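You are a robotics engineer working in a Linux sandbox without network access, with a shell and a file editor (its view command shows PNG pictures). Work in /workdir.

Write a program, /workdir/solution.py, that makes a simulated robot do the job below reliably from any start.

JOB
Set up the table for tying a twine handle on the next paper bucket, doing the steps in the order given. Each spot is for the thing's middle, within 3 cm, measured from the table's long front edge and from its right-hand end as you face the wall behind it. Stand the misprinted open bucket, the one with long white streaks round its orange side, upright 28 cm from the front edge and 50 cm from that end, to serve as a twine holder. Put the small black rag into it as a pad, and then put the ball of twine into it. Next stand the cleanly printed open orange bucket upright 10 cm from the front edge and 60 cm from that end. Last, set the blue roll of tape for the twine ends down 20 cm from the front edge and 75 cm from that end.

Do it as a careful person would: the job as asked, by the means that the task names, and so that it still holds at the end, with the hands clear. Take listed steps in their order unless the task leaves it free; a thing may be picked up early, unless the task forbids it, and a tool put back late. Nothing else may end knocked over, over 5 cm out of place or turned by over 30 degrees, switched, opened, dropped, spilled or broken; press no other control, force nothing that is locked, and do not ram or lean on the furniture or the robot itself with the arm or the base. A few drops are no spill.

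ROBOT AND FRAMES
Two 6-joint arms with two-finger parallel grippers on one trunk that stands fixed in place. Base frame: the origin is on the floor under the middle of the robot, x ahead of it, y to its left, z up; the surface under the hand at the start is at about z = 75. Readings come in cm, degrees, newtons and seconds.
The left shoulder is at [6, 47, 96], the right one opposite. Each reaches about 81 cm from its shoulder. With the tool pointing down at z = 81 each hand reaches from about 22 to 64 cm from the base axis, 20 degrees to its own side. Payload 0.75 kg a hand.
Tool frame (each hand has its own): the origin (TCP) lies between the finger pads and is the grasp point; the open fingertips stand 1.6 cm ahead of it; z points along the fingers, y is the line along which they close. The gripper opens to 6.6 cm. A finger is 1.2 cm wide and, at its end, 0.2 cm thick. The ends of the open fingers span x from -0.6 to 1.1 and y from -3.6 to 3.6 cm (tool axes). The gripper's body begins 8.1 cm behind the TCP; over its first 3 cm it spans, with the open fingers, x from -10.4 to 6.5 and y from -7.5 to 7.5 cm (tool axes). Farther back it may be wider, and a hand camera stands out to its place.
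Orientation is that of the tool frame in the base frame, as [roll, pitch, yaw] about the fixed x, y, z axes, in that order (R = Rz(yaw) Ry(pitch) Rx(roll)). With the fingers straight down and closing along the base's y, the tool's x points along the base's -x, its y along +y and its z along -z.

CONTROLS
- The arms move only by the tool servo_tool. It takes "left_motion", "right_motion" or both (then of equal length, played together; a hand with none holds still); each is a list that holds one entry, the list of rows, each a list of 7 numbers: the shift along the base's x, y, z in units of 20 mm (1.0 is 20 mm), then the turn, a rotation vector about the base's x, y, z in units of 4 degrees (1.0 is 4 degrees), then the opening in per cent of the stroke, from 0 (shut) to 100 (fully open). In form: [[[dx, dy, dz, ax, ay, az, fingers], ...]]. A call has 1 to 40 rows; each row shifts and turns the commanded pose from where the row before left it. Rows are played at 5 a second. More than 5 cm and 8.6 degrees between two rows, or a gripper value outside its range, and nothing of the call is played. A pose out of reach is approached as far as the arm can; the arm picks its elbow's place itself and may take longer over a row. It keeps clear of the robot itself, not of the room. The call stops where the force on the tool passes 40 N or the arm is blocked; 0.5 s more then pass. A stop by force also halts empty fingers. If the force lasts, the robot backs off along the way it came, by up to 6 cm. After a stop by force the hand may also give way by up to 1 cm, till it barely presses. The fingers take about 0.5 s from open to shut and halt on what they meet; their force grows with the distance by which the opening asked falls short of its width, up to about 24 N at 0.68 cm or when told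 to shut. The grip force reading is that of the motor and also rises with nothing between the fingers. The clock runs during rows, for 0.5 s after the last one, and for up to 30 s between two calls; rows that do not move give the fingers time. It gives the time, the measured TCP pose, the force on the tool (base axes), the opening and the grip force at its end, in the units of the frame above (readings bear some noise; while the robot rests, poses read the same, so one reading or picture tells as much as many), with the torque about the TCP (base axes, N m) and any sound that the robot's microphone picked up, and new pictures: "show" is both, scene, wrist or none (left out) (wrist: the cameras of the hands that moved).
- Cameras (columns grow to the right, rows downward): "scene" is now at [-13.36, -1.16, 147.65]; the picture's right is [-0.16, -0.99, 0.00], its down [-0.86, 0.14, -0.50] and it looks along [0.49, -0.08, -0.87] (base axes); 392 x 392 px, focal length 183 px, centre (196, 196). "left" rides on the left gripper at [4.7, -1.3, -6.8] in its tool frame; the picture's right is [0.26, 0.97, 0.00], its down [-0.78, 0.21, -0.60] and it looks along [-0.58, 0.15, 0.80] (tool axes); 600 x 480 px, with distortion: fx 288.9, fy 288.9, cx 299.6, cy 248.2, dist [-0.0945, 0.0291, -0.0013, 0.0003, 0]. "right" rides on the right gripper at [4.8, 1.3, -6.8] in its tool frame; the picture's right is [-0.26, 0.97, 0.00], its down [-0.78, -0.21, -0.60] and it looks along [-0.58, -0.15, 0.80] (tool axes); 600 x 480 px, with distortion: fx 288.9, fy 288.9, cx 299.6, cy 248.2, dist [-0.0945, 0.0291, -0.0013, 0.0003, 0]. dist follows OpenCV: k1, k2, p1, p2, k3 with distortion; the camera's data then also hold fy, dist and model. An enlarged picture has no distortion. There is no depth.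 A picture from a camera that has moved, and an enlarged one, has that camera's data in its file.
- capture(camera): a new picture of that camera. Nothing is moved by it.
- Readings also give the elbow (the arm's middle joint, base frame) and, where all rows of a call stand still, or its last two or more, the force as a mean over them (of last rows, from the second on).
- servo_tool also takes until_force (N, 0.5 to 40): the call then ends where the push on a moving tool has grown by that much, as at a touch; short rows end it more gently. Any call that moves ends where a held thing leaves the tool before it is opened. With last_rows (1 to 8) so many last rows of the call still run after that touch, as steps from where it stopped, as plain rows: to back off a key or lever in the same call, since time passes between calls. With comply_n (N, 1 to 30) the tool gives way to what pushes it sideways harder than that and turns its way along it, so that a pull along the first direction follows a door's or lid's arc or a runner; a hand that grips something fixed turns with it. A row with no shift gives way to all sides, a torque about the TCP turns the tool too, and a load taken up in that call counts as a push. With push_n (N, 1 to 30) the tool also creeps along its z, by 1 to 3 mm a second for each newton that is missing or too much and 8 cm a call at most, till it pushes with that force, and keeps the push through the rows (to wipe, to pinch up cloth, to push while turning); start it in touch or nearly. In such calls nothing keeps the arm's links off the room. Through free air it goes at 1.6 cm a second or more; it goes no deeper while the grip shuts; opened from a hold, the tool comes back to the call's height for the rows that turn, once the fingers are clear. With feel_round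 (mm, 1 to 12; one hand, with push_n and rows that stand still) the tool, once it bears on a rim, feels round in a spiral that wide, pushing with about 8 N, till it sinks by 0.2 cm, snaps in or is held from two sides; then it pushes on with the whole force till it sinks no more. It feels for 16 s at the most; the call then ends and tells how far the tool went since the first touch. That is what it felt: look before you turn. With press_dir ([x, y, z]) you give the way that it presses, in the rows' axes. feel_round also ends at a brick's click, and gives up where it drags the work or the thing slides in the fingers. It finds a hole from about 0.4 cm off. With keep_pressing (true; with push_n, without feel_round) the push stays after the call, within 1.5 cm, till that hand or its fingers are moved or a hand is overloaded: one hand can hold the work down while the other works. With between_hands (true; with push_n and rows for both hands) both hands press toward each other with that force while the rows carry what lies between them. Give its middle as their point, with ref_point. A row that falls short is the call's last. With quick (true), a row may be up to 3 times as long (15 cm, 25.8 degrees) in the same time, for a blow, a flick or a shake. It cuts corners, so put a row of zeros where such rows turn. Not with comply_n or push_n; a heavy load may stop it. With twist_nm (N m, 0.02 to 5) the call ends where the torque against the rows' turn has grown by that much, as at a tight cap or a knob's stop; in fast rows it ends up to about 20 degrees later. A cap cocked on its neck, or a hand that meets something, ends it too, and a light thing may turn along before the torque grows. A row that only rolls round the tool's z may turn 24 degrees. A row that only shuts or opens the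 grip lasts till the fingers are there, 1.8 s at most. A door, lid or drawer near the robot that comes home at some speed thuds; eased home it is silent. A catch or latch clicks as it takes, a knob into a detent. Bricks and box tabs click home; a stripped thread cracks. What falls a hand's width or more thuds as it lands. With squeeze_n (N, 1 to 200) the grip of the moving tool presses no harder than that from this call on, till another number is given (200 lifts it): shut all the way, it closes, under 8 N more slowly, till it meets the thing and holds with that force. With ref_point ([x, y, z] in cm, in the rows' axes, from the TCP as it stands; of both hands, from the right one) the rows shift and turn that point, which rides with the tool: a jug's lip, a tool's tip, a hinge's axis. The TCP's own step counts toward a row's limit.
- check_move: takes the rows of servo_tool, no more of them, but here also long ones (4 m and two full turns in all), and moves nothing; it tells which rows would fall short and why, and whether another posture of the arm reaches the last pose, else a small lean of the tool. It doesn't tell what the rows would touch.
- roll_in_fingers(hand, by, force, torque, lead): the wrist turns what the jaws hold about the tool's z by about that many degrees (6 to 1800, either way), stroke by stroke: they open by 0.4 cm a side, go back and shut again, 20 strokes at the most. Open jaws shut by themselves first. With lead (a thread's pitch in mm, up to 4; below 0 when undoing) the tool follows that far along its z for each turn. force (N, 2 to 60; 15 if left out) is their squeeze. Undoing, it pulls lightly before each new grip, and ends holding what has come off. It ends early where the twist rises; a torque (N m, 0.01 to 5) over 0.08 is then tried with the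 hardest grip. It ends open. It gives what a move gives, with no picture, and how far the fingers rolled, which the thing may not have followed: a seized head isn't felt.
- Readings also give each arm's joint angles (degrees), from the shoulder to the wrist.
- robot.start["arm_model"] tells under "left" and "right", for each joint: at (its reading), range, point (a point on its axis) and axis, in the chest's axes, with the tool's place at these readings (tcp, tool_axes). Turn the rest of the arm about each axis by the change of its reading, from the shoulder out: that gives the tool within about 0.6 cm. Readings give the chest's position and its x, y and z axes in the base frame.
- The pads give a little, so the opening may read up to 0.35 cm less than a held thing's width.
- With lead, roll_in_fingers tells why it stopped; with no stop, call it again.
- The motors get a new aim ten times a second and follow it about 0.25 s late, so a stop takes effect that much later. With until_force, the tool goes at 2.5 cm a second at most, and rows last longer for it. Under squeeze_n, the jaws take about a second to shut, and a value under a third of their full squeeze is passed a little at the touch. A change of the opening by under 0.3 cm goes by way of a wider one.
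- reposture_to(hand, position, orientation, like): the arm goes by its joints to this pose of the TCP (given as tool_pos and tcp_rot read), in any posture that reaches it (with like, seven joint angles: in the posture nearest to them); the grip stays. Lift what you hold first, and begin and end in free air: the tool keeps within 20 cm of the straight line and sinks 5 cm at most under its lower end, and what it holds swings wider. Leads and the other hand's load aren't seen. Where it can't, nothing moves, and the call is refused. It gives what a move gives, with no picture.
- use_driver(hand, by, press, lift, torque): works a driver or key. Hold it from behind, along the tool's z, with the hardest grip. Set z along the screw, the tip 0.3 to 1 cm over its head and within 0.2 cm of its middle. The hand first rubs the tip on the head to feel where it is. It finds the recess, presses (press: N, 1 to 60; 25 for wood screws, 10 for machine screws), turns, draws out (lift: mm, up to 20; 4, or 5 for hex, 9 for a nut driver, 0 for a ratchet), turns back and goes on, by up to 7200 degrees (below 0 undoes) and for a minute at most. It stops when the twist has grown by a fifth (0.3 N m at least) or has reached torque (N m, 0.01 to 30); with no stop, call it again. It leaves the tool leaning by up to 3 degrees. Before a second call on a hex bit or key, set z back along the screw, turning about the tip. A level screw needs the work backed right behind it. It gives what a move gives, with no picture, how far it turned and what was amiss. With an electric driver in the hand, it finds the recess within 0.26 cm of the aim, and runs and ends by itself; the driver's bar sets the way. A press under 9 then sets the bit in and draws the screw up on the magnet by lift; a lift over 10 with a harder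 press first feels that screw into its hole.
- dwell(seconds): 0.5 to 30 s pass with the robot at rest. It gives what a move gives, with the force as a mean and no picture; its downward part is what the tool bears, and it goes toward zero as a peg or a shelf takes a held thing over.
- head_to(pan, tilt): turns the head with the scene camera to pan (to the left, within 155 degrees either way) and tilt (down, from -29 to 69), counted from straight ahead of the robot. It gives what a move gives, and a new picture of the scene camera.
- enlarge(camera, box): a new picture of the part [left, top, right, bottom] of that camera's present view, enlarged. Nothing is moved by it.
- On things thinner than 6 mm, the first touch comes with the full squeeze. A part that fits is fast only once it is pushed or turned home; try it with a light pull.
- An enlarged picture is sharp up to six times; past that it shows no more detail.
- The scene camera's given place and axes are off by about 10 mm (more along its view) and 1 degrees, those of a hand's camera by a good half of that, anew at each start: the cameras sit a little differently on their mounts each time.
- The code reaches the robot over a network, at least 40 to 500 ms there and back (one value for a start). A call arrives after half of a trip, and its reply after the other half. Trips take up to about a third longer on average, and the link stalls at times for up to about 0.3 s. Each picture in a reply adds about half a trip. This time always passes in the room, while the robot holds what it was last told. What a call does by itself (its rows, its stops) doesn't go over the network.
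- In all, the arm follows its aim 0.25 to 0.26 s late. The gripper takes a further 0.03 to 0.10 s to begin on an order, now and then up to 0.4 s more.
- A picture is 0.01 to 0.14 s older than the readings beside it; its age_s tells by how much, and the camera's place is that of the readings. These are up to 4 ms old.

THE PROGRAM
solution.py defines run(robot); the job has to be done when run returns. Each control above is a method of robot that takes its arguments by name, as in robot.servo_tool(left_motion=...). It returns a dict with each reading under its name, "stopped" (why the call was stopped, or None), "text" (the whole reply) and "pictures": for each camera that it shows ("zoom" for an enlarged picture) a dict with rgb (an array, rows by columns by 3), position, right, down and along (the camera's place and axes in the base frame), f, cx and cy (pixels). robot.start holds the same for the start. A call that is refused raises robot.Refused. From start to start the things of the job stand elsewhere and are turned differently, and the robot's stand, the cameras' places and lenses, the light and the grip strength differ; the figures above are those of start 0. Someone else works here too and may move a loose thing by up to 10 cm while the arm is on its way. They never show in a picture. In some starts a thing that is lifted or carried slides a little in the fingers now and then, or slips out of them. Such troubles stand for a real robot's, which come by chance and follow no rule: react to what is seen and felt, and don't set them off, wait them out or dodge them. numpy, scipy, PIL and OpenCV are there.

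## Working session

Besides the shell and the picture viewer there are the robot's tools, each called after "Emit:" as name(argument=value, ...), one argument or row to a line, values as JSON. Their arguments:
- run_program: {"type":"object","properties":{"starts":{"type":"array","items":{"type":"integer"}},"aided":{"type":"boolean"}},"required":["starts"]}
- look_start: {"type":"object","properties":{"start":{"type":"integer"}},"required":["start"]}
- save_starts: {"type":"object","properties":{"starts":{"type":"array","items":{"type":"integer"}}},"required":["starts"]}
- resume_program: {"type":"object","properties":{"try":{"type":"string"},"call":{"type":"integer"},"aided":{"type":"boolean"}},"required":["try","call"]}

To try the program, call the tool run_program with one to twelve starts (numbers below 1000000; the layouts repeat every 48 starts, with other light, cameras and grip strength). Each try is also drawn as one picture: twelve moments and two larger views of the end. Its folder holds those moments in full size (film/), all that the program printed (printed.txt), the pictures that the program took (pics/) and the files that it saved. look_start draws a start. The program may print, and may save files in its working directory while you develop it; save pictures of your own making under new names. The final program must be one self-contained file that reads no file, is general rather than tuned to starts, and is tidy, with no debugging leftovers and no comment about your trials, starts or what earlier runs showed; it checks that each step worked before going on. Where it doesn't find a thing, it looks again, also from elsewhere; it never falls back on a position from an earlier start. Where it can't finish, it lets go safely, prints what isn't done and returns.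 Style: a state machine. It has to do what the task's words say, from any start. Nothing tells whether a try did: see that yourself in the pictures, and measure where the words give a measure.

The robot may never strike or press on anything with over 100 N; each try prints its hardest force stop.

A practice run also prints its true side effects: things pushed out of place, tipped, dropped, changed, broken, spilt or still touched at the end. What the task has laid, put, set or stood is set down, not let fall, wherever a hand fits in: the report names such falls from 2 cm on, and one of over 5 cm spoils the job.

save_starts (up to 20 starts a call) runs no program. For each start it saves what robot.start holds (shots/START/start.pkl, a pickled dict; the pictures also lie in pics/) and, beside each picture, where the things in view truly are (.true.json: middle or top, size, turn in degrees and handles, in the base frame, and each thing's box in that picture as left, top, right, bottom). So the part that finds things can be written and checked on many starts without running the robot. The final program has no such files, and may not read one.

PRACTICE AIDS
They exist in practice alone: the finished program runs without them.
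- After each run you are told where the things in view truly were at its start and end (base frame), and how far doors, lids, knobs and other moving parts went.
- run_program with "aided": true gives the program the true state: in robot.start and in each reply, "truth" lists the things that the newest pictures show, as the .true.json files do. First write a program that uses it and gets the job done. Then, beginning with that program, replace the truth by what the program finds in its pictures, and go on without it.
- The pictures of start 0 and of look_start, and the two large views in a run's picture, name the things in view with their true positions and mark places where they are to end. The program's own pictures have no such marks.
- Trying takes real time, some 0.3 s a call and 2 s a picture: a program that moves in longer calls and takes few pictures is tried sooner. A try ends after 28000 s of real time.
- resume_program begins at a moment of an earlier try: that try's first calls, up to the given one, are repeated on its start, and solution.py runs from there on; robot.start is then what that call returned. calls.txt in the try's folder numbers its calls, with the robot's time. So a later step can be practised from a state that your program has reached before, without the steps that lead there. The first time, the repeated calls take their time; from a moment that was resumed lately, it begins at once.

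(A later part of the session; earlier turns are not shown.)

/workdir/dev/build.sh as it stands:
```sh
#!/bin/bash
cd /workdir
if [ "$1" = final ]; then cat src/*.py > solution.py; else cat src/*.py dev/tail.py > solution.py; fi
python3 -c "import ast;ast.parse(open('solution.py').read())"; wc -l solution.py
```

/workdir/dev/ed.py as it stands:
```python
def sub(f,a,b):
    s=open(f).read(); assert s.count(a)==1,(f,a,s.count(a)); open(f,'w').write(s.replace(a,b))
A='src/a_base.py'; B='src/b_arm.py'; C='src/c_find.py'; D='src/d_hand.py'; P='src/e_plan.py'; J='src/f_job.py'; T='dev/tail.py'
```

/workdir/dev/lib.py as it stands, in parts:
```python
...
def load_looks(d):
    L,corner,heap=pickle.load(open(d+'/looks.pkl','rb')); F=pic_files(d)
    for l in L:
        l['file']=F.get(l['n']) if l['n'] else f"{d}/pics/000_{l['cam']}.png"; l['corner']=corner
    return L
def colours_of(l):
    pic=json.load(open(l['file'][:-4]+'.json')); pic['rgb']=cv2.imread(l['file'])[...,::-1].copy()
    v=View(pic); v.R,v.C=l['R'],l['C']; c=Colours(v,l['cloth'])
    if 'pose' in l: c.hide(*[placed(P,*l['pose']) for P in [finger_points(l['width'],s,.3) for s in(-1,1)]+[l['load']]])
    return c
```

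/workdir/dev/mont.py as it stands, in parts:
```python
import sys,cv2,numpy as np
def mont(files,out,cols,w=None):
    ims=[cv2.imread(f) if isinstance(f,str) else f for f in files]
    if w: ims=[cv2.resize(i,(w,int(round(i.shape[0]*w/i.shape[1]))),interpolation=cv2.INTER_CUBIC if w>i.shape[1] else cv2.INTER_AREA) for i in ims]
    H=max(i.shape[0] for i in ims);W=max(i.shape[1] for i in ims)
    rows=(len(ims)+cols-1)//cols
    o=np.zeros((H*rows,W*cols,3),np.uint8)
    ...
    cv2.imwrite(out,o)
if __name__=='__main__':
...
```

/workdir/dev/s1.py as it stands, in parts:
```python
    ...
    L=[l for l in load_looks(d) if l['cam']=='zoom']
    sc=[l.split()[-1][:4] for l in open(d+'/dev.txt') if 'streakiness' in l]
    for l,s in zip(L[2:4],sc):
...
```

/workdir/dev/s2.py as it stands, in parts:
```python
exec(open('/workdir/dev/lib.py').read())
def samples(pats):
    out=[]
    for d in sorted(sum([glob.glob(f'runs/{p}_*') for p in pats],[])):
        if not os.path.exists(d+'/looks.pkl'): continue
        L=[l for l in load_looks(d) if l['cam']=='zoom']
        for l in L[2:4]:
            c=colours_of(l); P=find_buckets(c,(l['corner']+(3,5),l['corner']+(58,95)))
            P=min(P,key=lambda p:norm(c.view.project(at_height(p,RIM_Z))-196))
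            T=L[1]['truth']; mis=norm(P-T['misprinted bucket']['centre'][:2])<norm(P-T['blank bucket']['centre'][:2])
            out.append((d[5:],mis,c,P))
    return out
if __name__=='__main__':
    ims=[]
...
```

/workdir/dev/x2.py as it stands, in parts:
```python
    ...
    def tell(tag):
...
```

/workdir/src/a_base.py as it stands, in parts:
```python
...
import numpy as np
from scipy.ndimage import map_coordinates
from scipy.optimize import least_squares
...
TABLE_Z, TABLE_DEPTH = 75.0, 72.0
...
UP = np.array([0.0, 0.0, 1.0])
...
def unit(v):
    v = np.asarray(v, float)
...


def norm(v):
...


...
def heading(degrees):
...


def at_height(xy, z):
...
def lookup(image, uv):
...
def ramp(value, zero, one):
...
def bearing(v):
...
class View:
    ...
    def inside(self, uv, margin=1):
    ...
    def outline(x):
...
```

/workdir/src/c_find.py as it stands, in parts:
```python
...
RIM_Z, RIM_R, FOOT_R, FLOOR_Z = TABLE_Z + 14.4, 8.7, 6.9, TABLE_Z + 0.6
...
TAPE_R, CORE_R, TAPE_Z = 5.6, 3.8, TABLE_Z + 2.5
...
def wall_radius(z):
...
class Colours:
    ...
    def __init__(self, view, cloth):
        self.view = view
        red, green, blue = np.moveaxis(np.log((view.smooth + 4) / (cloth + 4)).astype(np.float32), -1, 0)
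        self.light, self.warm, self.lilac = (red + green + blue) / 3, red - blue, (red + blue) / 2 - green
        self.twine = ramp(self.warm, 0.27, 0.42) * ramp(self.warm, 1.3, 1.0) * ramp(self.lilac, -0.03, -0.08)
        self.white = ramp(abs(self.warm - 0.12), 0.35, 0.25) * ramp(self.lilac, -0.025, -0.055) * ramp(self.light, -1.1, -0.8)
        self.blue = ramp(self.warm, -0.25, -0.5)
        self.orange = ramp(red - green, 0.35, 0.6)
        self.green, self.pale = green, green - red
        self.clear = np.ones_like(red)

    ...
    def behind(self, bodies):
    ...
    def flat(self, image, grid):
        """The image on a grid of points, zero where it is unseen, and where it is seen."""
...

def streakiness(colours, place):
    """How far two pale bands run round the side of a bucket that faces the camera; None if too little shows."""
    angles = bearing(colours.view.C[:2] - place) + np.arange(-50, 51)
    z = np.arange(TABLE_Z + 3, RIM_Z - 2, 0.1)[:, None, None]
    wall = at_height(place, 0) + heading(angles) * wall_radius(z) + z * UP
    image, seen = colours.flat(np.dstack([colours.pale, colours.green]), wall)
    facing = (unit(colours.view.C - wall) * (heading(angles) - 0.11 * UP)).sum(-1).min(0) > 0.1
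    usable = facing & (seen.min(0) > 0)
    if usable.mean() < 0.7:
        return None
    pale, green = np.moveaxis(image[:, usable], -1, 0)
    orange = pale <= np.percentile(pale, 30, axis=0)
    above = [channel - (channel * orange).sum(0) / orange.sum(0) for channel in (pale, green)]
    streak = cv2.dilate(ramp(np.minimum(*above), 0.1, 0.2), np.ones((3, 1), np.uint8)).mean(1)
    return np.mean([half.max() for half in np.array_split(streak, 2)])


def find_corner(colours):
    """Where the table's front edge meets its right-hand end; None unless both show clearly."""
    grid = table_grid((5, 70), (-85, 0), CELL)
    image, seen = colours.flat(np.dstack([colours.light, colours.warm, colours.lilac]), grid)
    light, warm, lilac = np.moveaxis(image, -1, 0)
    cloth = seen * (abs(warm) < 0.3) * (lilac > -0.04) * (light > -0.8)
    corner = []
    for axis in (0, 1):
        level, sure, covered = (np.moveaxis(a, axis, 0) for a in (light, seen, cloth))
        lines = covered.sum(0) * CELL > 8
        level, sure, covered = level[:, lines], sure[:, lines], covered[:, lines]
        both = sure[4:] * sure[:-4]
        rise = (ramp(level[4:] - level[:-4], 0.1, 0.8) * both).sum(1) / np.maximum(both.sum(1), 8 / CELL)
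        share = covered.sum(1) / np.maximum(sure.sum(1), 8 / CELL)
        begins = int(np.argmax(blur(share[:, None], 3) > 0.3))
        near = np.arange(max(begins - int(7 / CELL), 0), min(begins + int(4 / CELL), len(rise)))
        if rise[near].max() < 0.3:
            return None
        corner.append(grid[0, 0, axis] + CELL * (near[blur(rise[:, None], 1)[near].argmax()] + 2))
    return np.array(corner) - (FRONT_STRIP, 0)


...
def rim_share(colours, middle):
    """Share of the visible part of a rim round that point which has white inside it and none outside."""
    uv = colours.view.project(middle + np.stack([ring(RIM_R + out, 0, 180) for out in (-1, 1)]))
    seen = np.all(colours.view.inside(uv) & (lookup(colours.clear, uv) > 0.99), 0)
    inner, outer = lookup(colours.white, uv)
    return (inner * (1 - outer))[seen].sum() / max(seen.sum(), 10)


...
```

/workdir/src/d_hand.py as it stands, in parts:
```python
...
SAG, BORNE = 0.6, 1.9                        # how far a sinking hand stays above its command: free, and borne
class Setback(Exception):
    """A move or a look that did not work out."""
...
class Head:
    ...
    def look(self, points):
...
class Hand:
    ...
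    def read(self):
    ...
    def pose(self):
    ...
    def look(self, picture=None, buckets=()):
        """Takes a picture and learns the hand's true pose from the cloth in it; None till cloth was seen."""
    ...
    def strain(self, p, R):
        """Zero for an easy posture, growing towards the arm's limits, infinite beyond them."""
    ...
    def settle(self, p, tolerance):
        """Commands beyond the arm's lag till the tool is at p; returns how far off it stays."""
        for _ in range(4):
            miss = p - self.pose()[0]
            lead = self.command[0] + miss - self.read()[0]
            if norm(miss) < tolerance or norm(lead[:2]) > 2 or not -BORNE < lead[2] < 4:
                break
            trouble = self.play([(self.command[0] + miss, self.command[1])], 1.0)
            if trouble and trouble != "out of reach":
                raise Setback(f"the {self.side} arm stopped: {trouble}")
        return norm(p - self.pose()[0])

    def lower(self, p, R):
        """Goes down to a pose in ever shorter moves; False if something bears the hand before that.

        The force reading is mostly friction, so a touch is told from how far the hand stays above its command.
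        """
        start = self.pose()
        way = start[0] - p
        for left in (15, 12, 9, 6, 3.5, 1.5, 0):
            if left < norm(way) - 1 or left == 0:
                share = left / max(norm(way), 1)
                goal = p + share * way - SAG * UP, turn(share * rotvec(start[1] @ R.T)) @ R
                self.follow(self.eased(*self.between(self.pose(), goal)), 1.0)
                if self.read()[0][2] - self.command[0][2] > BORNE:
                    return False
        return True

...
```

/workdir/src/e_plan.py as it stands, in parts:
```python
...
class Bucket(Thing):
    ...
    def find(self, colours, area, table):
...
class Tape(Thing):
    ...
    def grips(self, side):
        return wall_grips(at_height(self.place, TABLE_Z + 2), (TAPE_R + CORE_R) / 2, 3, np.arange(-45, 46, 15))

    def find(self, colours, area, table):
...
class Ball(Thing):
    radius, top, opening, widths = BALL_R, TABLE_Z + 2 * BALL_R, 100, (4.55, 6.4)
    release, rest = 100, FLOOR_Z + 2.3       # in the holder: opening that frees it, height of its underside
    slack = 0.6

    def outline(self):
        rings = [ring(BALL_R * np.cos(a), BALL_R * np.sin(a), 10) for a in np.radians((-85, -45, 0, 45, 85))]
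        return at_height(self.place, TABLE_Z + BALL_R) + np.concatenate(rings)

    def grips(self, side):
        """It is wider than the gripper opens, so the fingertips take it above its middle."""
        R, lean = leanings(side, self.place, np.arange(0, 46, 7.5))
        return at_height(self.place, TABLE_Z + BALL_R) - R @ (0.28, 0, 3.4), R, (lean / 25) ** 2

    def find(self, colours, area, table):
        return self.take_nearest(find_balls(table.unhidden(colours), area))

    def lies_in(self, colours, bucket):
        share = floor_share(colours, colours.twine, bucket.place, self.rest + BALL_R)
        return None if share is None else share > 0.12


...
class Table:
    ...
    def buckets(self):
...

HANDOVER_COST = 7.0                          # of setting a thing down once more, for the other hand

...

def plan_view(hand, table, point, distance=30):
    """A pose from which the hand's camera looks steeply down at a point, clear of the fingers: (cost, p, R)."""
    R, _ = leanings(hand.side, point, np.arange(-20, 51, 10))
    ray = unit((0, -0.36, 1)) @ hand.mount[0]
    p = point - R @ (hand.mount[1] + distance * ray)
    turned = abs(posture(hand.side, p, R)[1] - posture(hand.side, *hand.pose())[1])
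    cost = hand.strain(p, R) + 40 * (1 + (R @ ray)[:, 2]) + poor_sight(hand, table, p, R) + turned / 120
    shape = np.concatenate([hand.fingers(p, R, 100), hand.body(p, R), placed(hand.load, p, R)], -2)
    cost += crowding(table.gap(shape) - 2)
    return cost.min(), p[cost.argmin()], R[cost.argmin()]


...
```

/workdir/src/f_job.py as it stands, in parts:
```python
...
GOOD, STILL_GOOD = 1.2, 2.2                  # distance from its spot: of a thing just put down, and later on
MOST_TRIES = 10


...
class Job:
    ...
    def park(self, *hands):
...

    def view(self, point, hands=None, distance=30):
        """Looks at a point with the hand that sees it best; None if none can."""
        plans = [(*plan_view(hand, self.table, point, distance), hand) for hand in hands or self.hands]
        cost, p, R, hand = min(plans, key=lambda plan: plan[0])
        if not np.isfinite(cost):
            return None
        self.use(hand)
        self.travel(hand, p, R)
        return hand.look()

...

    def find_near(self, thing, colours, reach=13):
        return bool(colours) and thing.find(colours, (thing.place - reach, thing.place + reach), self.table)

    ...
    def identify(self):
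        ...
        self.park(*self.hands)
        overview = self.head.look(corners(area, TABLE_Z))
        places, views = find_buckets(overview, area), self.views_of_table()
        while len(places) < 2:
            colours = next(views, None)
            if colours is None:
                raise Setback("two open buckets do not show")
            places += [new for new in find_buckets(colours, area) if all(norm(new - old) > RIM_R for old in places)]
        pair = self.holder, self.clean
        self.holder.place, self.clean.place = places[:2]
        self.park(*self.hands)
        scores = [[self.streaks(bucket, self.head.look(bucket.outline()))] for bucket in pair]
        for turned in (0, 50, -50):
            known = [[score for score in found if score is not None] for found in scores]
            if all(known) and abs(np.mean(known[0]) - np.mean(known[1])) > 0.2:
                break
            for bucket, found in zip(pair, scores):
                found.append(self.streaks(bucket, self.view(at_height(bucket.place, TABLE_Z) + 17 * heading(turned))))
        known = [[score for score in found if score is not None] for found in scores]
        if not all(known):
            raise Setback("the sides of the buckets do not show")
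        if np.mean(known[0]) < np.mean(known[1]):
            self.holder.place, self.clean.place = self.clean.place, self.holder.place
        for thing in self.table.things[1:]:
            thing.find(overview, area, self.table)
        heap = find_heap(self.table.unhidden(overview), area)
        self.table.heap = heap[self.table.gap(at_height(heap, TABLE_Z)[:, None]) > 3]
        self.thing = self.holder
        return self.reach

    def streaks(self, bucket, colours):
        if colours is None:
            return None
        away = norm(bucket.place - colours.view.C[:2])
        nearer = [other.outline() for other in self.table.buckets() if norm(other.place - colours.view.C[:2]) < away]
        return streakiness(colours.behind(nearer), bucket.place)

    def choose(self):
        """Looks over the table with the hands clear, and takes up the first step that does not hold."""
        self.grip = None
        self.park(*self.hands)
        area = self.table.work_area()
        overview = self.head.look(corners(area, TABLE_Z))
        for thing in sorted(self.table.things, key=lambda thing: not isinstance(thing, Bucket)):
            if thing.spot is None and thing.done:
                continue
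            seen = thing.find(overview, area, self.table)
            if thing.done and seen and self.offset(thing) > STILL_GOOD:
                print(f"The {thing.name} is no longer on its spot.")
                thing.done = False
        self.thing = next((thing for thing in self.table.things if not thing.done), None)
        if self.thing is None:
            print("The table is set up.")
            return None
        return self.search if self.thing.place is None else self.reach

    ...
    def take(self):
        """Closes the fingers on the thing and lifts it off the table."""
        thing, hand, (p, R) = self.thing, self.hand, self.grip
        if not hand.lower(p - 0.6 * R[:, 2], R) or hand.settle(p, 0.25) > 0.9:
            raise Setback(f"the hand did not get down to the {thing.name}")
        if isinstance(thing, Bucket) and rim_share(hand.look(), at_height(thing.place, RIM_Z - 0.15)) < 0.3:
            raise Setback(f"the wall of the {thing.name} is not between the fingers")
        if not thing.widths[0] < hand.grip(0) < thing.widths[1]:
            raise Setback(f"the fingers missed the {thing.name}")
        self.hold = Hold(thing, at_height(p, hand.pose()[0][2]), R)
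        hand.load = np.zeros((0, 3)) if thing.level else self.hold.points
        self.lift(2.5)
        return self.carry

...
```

View /workdir/dev/m1.png

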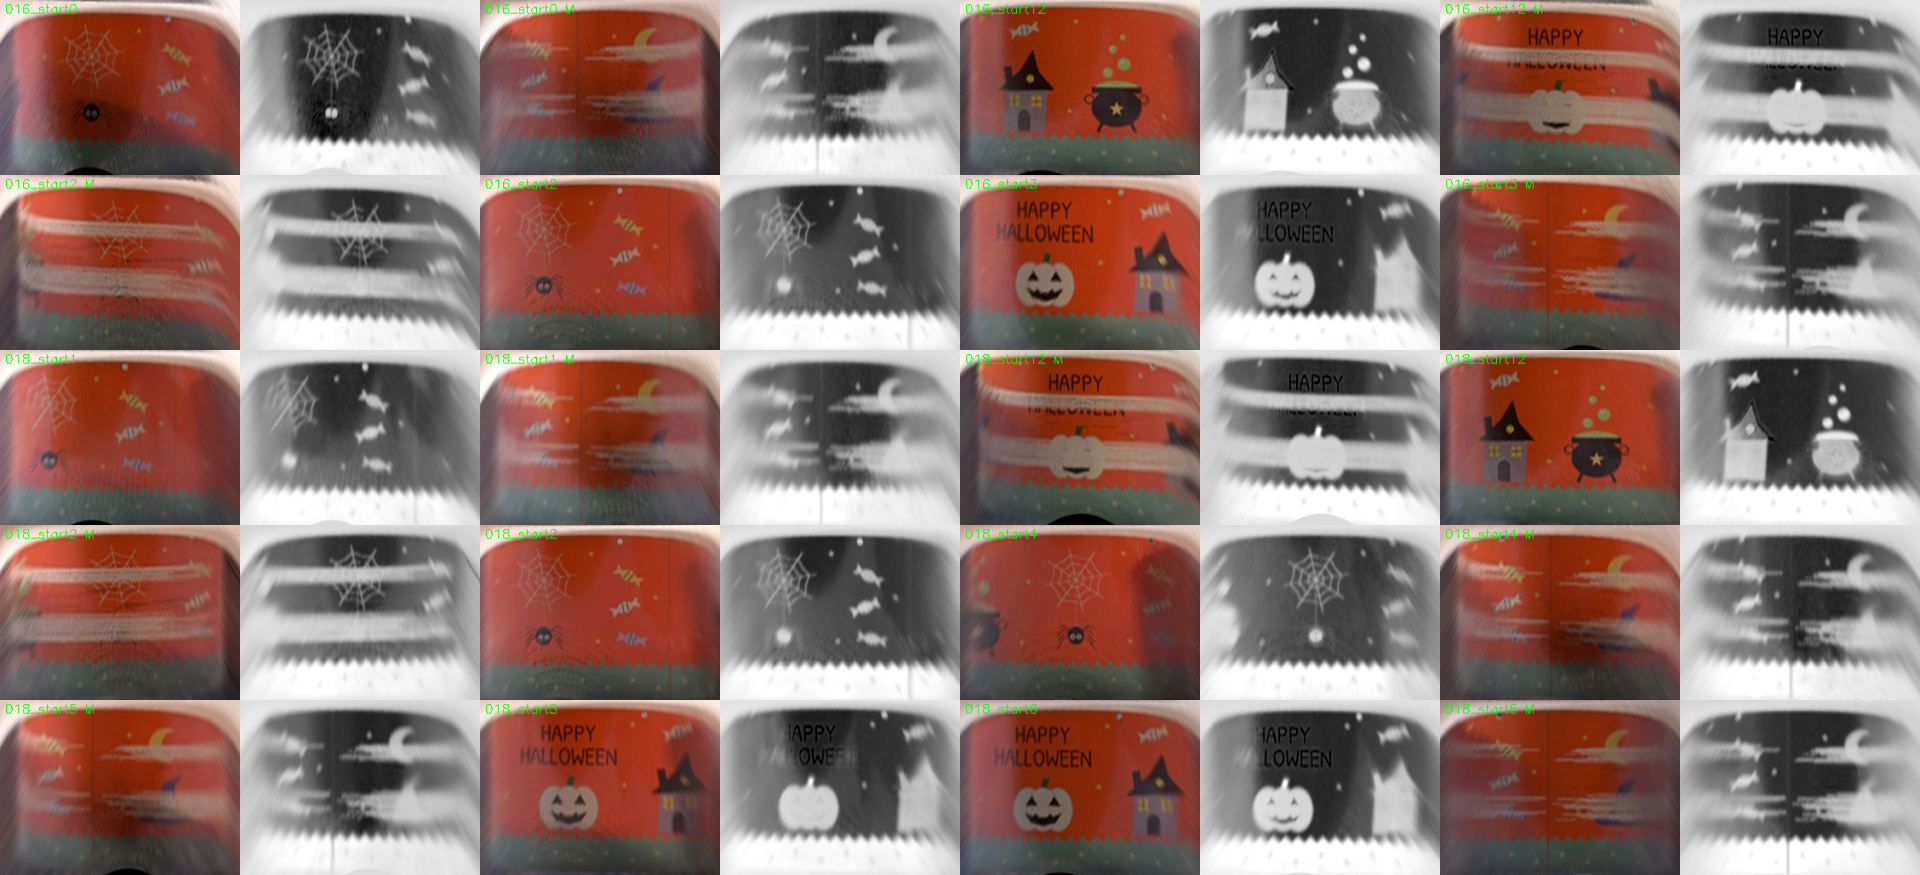

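```bash
cd /workdir; cat > dev/s3.py <<'E'
exec(open('/workdir/dev/s2.py').read().split("if __name__")[0])
def streak2(colours, place, H=33, W=27, lo=.06, hi=.18):
    angles = bearing(colours.view.C[:2] - place) + np.arange(-55, 56)
    z = np.arange(TABLE_Z + 2, RIM_Z - 1, 0.1)[:, None, None]
    wall = at_height(place, 0) + heading(angles) * wall_radius(z) + z * UP
    pale, seen = colours.flat(colours.pale, wall)
    thin = pale-cv2.morphologyEx(np.pad(pale,((H,H),(0,0)),mode='edge'), cv2.MORPH_OPEN, np.ones((H, 1), np.uint8))[H:-H]
    thin = cv2.dilate(thin, np.ones((3, 1), np.uint8))
    long = cv2.morphologyEx(thin, cv2.MORPH_OPEN, np.ones((1, W), np.uint8),borderType=cv2.BORDER_CONSTANT,borderValue=0)
    s=ramp(long,lo,hi)
    return np.mean([h.max(0).mean() for h in np.array_split(s[15:-8],2)]),s,pale
if __name__=='__main__':
  S=samples(sys.argv[1:])
  for H,W,lo,hi in((33,27,.06,.18),(29,27,.06,.18),(33,33,.06,.18),(29,33,.06,.18),(29,27,.1,.2),(29,33,.1,.2),(25,33,.1,.2)):
    r=[(m,streak2(c,p,H,W,lo,hi)[0]) for n,m,c,p in S]
    print(H,W,lo,hi,np.sort([s for m,s in r if m])[:8],np.sort([s for m,s in r if not m])[-8:])
  ims=[]
  for n,m,c,p in S:
    v,s,pale=streak2(c,p,29,33,.1,.2); im=cv2.cvtColor(np.hstack([np.clip((pale+1.3)*170,0,255),s*255])[::-1].astype(np.uint8),cv2.COLOR_GRAY2BGR)
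    cv2.putText(im,f'{v:.2f}'+(' M' if m else ''),(115,12),0,.4,(0,255,0),1); ims.append(im)
  mont(ims,'dev/m1.png',5,300)
E
python3 dev/s3.py 016 018
```

```text
33 27 0.06 0.18 [0.91 0.92 0.92 0.93 0.94 0.95 0.95 0.95] [0.   0.01 0.06 0.09 0.1  0.12 0.13 0.13]
29 27 0.06 0.18 [0.82 0.87 0.87 0.88 0.88 0.91 0.92 0.94] [0.   0.   0.   0.01 0.06 0.1  0.13 0.13]
33 33 0.06 0.18 [0.88 0.9  0.91 0.93 0.94 0.95 0.95 0.95] [0.   0.   0.   0.   0.   0.   0.07 0.11]
29 33 0.06 0.18 [0.78 0.83 0.84 0.87 0.88 0.91 0.92 0.94] [0. 0. 0. 0. 0. 0. 0. 0.]
29 27 0.1 0.2 [0.73 0.78 0.82 0.86 0.87 0.87 0.9  0.92] [0.   0.   0.   0.   0.   0.05 0.13 0.13]
29 33 0.1 0.2 [0.69 0.72 0.73 0.84 0.86 0.87 0.9  0.91] [0. 0. 0. 0. 0. 0. 0. 0.]
25 33 0.1 0.2 [0.61 0.64 0.67 0.8  0.83 0.84 0.85 0.85] [0. 0. 0. 0. 0. 0. 0. 0.]
```

View /workdir/dev/m1.png

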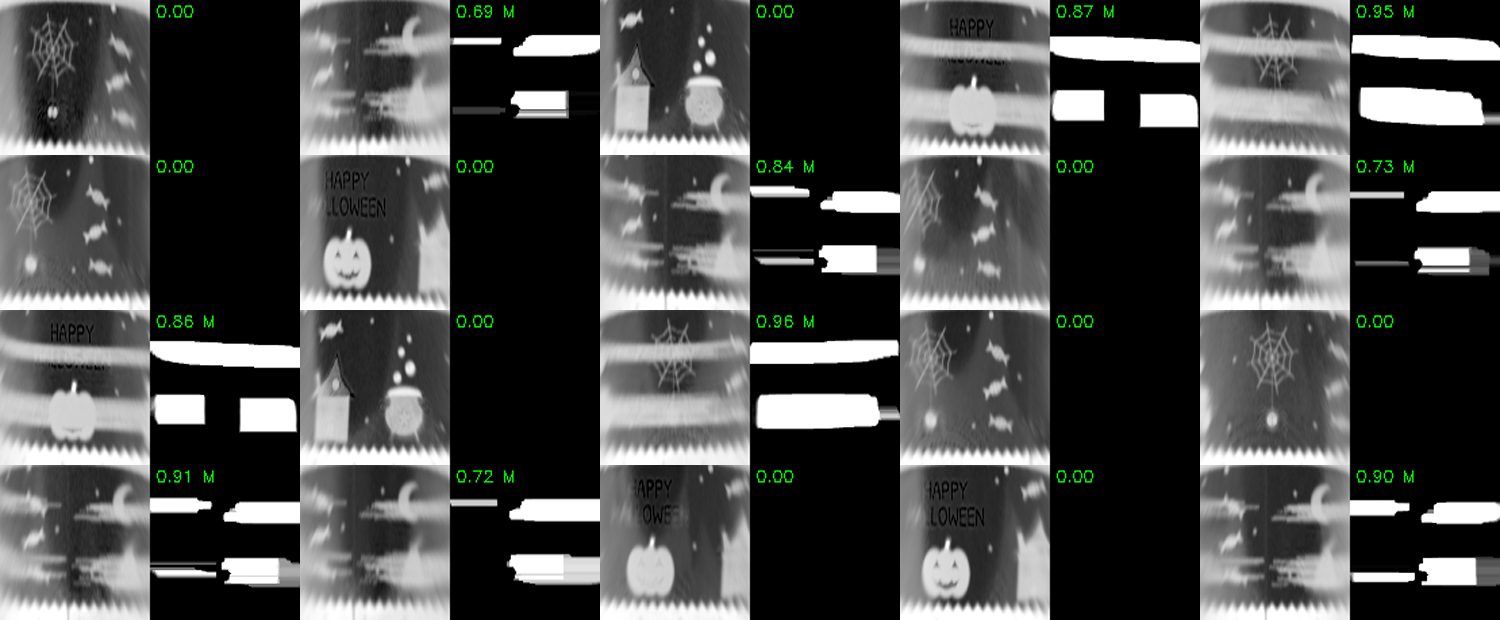

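```bash
cd /workdir; grep -h rim_share runs/01[68]_*/dev.txt | awk '{printf "%.2f ", $3}'; echo; cat > dev/r1.py <<'E'
exec(open('/workdir/dev/lib.py').read())
rows=[]
for d in sorted(sum([glob.glob(f'runs/{p}_*') for p in sys.argv[1:]],[])):
    best={}
    for l in open(d+'/dev.txt'):
        if 'rim_share' in l: n=int(l.split()[0]); best[n]=max(best.get(n,0),float(l.split()[-1]))
    rows+=[(v,d,n) for n,v in best.items()]
rows.sort(); ims=[]
for v,d,n in rows[:6]:
    l=[l for l in load_looks(d) if l['n']==n][0]; c=colours_of(l); im=c.view.rgb[...,::-1].copy()
    cv2.putText(im,f'{d[5:]} {n} {v:.2f}',(5,25),0,.8,(0,255,0),2); ims+=[im,cv2.cvtColor((c.white*c.clear*200+55*c.clear).astype(np.uint8),cv2.COLOR_GRAY2BGR)]
mont(ims,'dev/m1.png',4,450)
E
python3 dev/r1.py 016 018
```

```text
0.86 0.70 0.90 0.60 0.84 1.00 0.80 1.00 0.80 1.00 0.69 0.99 0.98 0.77 0.59 0.45 0.91 0.83 0.91 0.62 0.85 0.70 0.80 0.50 0.81 0.52 0.84 0.68 0.90 0.73 0.88 0.70 0.90 0.64 0.86 0.93 0.70 0.98 0.69 0.87 0.68 1.00 0.97 0.77 0.65 0.86 0.80 0.89 0.80 1.00 0.47 0.95 0.82 0.74 0.49 0.89 0.99 1.00 1.00 1.00 0.95 0.60 0.89 0.60 0.77 0.99 1.00 1.00 1.00 1.00 0.25 0.39 0.60 0.76 0.15 0.50 0.80 0.41 0.67 0.59 0.67 0.94 0.60 0.80 0.60 0.64 0.99 0.90 1.00 0.80 1.00 
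```

View /workdir/dev/m1.png

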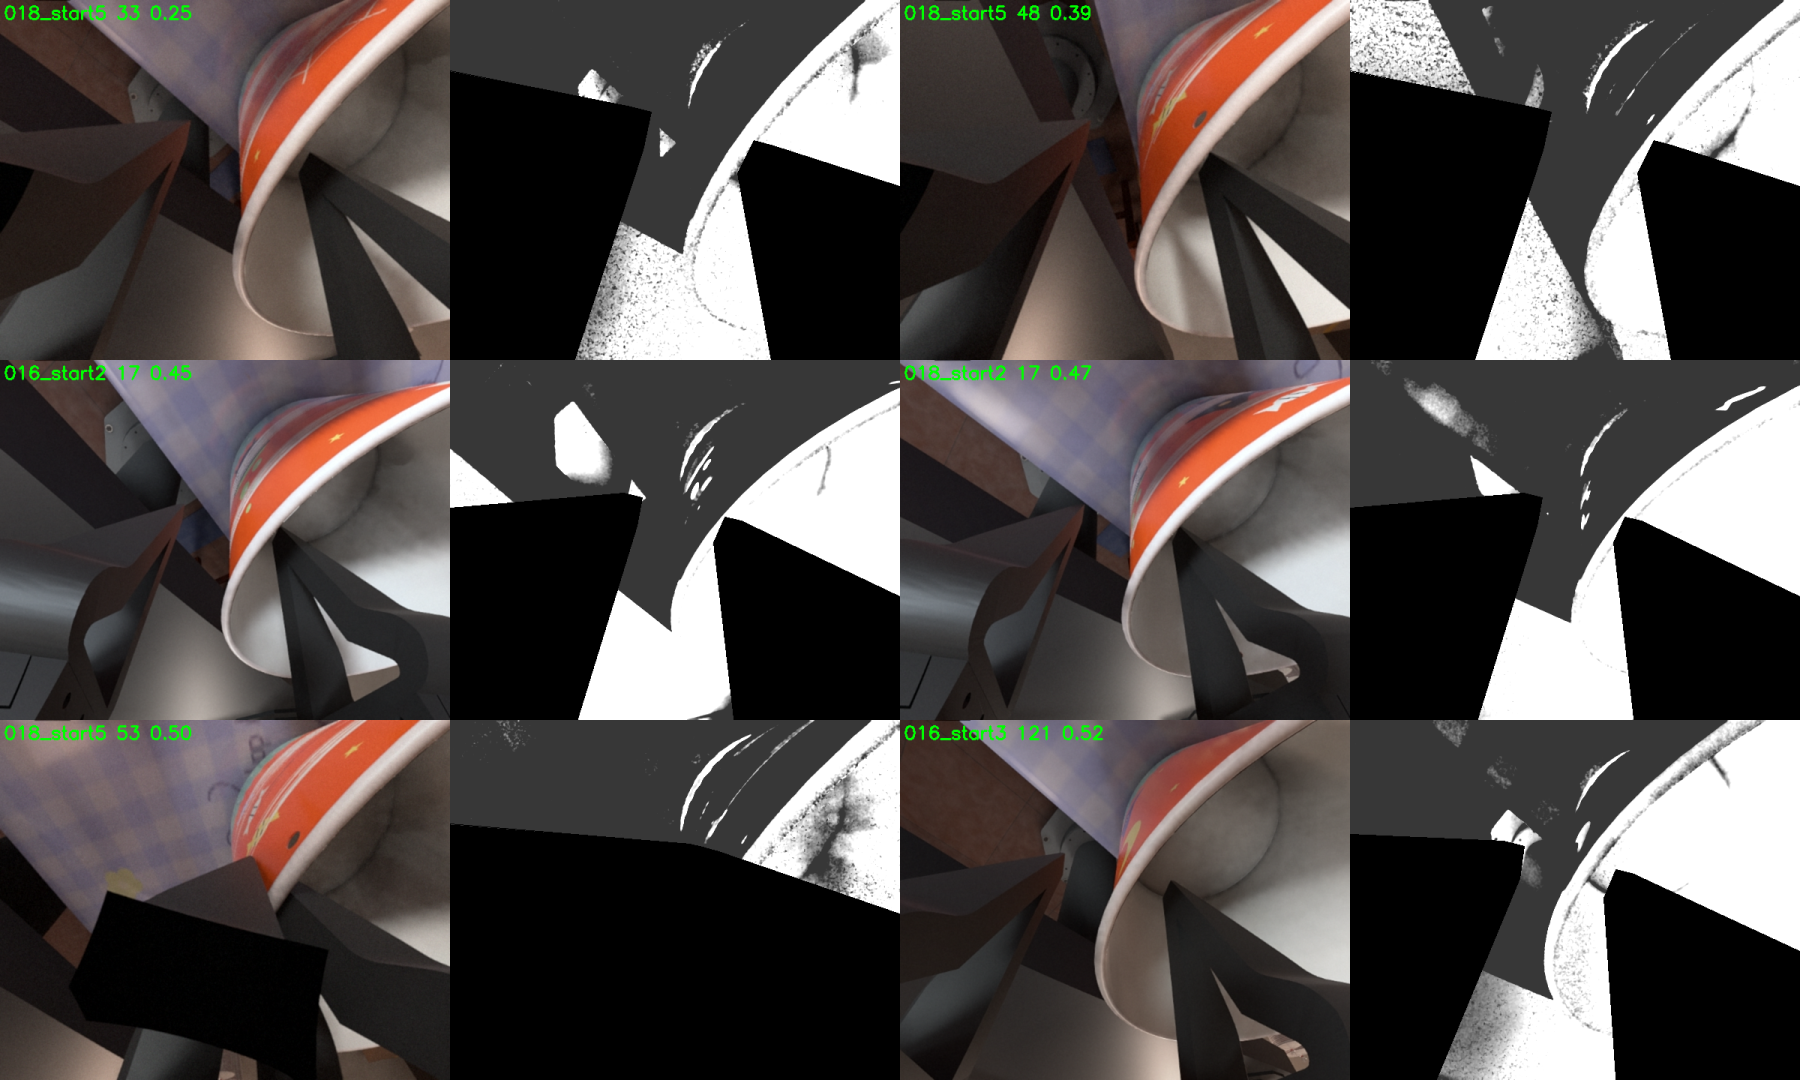

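```bash
cd /workdir; cat > /tmp/f1.py <<'E'
exec(open('dev/ed.py').read())
s=open(C).read()
a=s.index('def streakiness'); b=s.index('def find_corner')
s=s[:a]+'''def streakiness(colours, place):
    """How far thin, long, pale bands run round a bucket's side towards the camera; None if too little shows."""
    angles = bearing(colours.view.C[:2] - place) + np.arange(-55, 56)
    z = np.arange(TABLE_Z + 2, RIM_Z - 1, 0.1)[:, None, None]
    wall = at_height(place, 0) + heading(angles) * wall_radius(z) + z * UP
    pale, seen = colours.flat(colours.pale, wall)
    facing = (unit(colours.view.C - wall) * (heading(angles) - 0.11 * UP)).sum(-1).min(0) > 0.05
    usable = facing & (seen.min(0) > 0)
    if usable.mean() < 0.6:
        return None
    thin = grey_dilation(white_tophat(pale, (31, 1), mode="nearest"), (3, 1)) * usable
    streak = ramp(grey_opening(thin, (1, 33), mode="constant"), 0.06, 0.18)[15:-8, usable]
    return np.mean([half.max(0).mean() for half in np.array_split(streak, 2)])


'''+s[b:]
open(C,'w').write(s)
sub(A,'from scipy.ndimage import map_coordinates','from scipy.ndimage import grey_dilation, grey_opening, map_coordinates, white_tophat')
sub(C,'self.green, self.pale = green, green - red','self.pale = green - red')
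sub(C,'''    """Share of the visible part of a rim round that point which has white inside it and none outside."""''','''    """Share of a rim round that point, where it shows ahead of the fingers, with white inside and none outside."""''')
sub(C,"seen = np.all(colours.view.inside(uv) & (lookup(colours.clear, uv) > 0.99), 0)","ahead = uv[..., 1] < colours.view.centre[1]\n    seen = np.all(colours.view.inside(uv) & ahead & (lookup(colours.clear, uv) > 0.99), 0)")
sub(D,'not -BORNE < lead[2] < 4','not -BORNE < lead[2] < 6')
sub(D,'''        start = self.pose()
        way = start[0] - p
''','''        start, sag = self.pose(), SAG
        way = start[0] - p
''')
sub(D,'p + share * way - SAG * UP','p + share * way - sag * UP')
sub(D,'''                if self.read()[0][2] - self.command[0][2] > BORNE:
                    return False
''','''                above = self.read()[0][2] - self.command[0][2]
                if above > BORNE:
                    return False
                sag = np.clip(above, -0.3, 1.0)
''')
sub(P,'at_height(self.place, TABLE_Z + 2), (TAPE_R','at_height(self.place, TABLE_Z + 2.3), (TAPE_R')
sub(P,'(4.55, 6.4)','(4.25, 6.4)')
sub(P,'R @ (0.28, 0, 3.4)','R @ (0.28, 0, 3.05)')
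sub(P,'HANDOVER_COST = 7.0 ','HANDOVER_COST = 9.0 ')
sub(P,'''def plan_view(hand, table, point, distance=30):
    """A pose from which the hand's camera looks steeply down at a point, clear of the fingers: (cost, p, R)."""''','''def plan_view(hand, table, point, distance, slant):
    """A pose from which the hand's camera sees a point past the fingers, slant degrees off plumb: (cost, p, R)."""''')
sub(P,"    cost = hand.strain(p, R) + 40 * (1 + (R @ ray)[:, 2]) + poor_sight","    askew = np.arccos(-(R @ ray)[:, 2].clip(-1, 1)) - np.radians(slant)\n    cost = hand.strain(p, R) + 20 * askew ** 2 + poor_sight")
sub(J,"def view(self, point, hands=None, distance=30):","def view(self, point, hands=None, distance=30, slant=0):")
sub(J,"plan_view(hand, self.table, point, distance)","plan_view(hand, self.table, point, distance, slant)")
s=open(J).read()
a=s.index('        pair = self.holder, self.clean'); b=s.index('        for thing in self.table.things[1:]:\n            thing.find(overview')
s=s[:a]+'''        self.holder.place, self.clean.place = places[:2]
        if not self.holder_is_streaked():
            self.holder.place, self.clean.place = self.clean.place, self.holder.place
'''+s[b:]
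a=s.index('    def streaks(self, bucket, colours):'); b=s.index('    def choose(self):')
s=s[:a]+s[b:]
s=s.replace('''    def find_near(self, thing, colours, reach=13):''','''    def streaks(self, bucket, hand):
        """Streakiness of a bucket as that hand's camera (None: the scene camera) sees it; None if it does not."""
        if hand:
            colours = self.view(at_height(bucket.place, TABLE_Z + 7), [hand], distance=38, slant=45)
        else:
            colours = self.head.look(bucket.outline())
        if not self.find_near(bucket, colours):
            return None
        away = norm(bucket.place - colours.view.C[:2])
        nearer = [other.outline() for other in self.table.buckets() if norm(other.place - colours.view.C[:2]) < away - 1]
        return streakiness(colours.behind(nearer), bucket.place)

    def holder_is_streaked(self):
        """Whether the bucket taken for the holder has the streaks, from as many sides as it takes to tell."""
        self.park(*self.hands)
        lead = 0.0
        for hand in (None, *self.hands):
            for bucket, sign in ((self.holder, 1), (self.clean, -1)):
                score = self.streaks(bucket, hand)
                lead += 0 if score is None else sign * (score - STREAKED)
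            if abs(lead) > 0.35:
                return lead > 0
        raise Setback("the two buckets cannot be told apart")

    def find_near(self, thing, colours, reach=13):''')
s=s.replace('MOST_TRIES = 10\n','STREAKED = 0.4                               # streakiness that parts the two buckets\nMOST_TRIES = 10\n')
open(J,'w').write(s)
E
python3 /tmp/f1.py; cat > dev/s4.py <<'E'
exec(open('/workdir/dev/s2.py').read().split("if __name__")[0])
r=[(m,streakiness(c,p)) for n,m,c,p in samples(sys.argv[1:])]
print(np.sort([s for m,s in r if m]),np.sort([s for m,s in r if not m]))
E
python3 dev/s4.py 016 018; sed -n '/def identify/,/return self.reach/p' src/f_job.py
```

```text
[0.83 0.87 0.89 0.89 0.9  0.93 0.95 0.95 0.98 0.99] [0.   0.   0.   0.   0.   0.   0.   0.   0.   0.02]
    def identify(self):
        """Finds the two open buckets and tells them apart by the streaks."""
        area = self.table.work_area()
        self.park(*self.hands)
        overview = self.head.look(corners(area, TABLE_Z))
        places, views = find_buckets(overview, area), self.views_of_table()
        while len(places) < 2:
            colours = next(views, None)
            if colours is None:
                raise Setback("two open buckets do not show")
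            places += [new for new in find_buckets(colours, area) if all(norm(new - old) > RIM_R for old in places)]
        self.holder.place, self.clean.place = places[:2]
        if not self.holder_is_streaked():
            self.holder.place, self.clean.place = self.clean.place, self.holder.place
        for thing in self.table.things[1:]:
            thing.find(overview, area, self.table)
        heap = find_heap(self.table.unhidden(overview), area)
        self.table.heap = heap[self.table.gap(at_height(heap, TABLE_Z)[:, None]) > 3]
        self.thing = self.holder
        return self.reach
```

```bash
cd /workdir; dev/build.sh
```

```text
1665 solution.py
```

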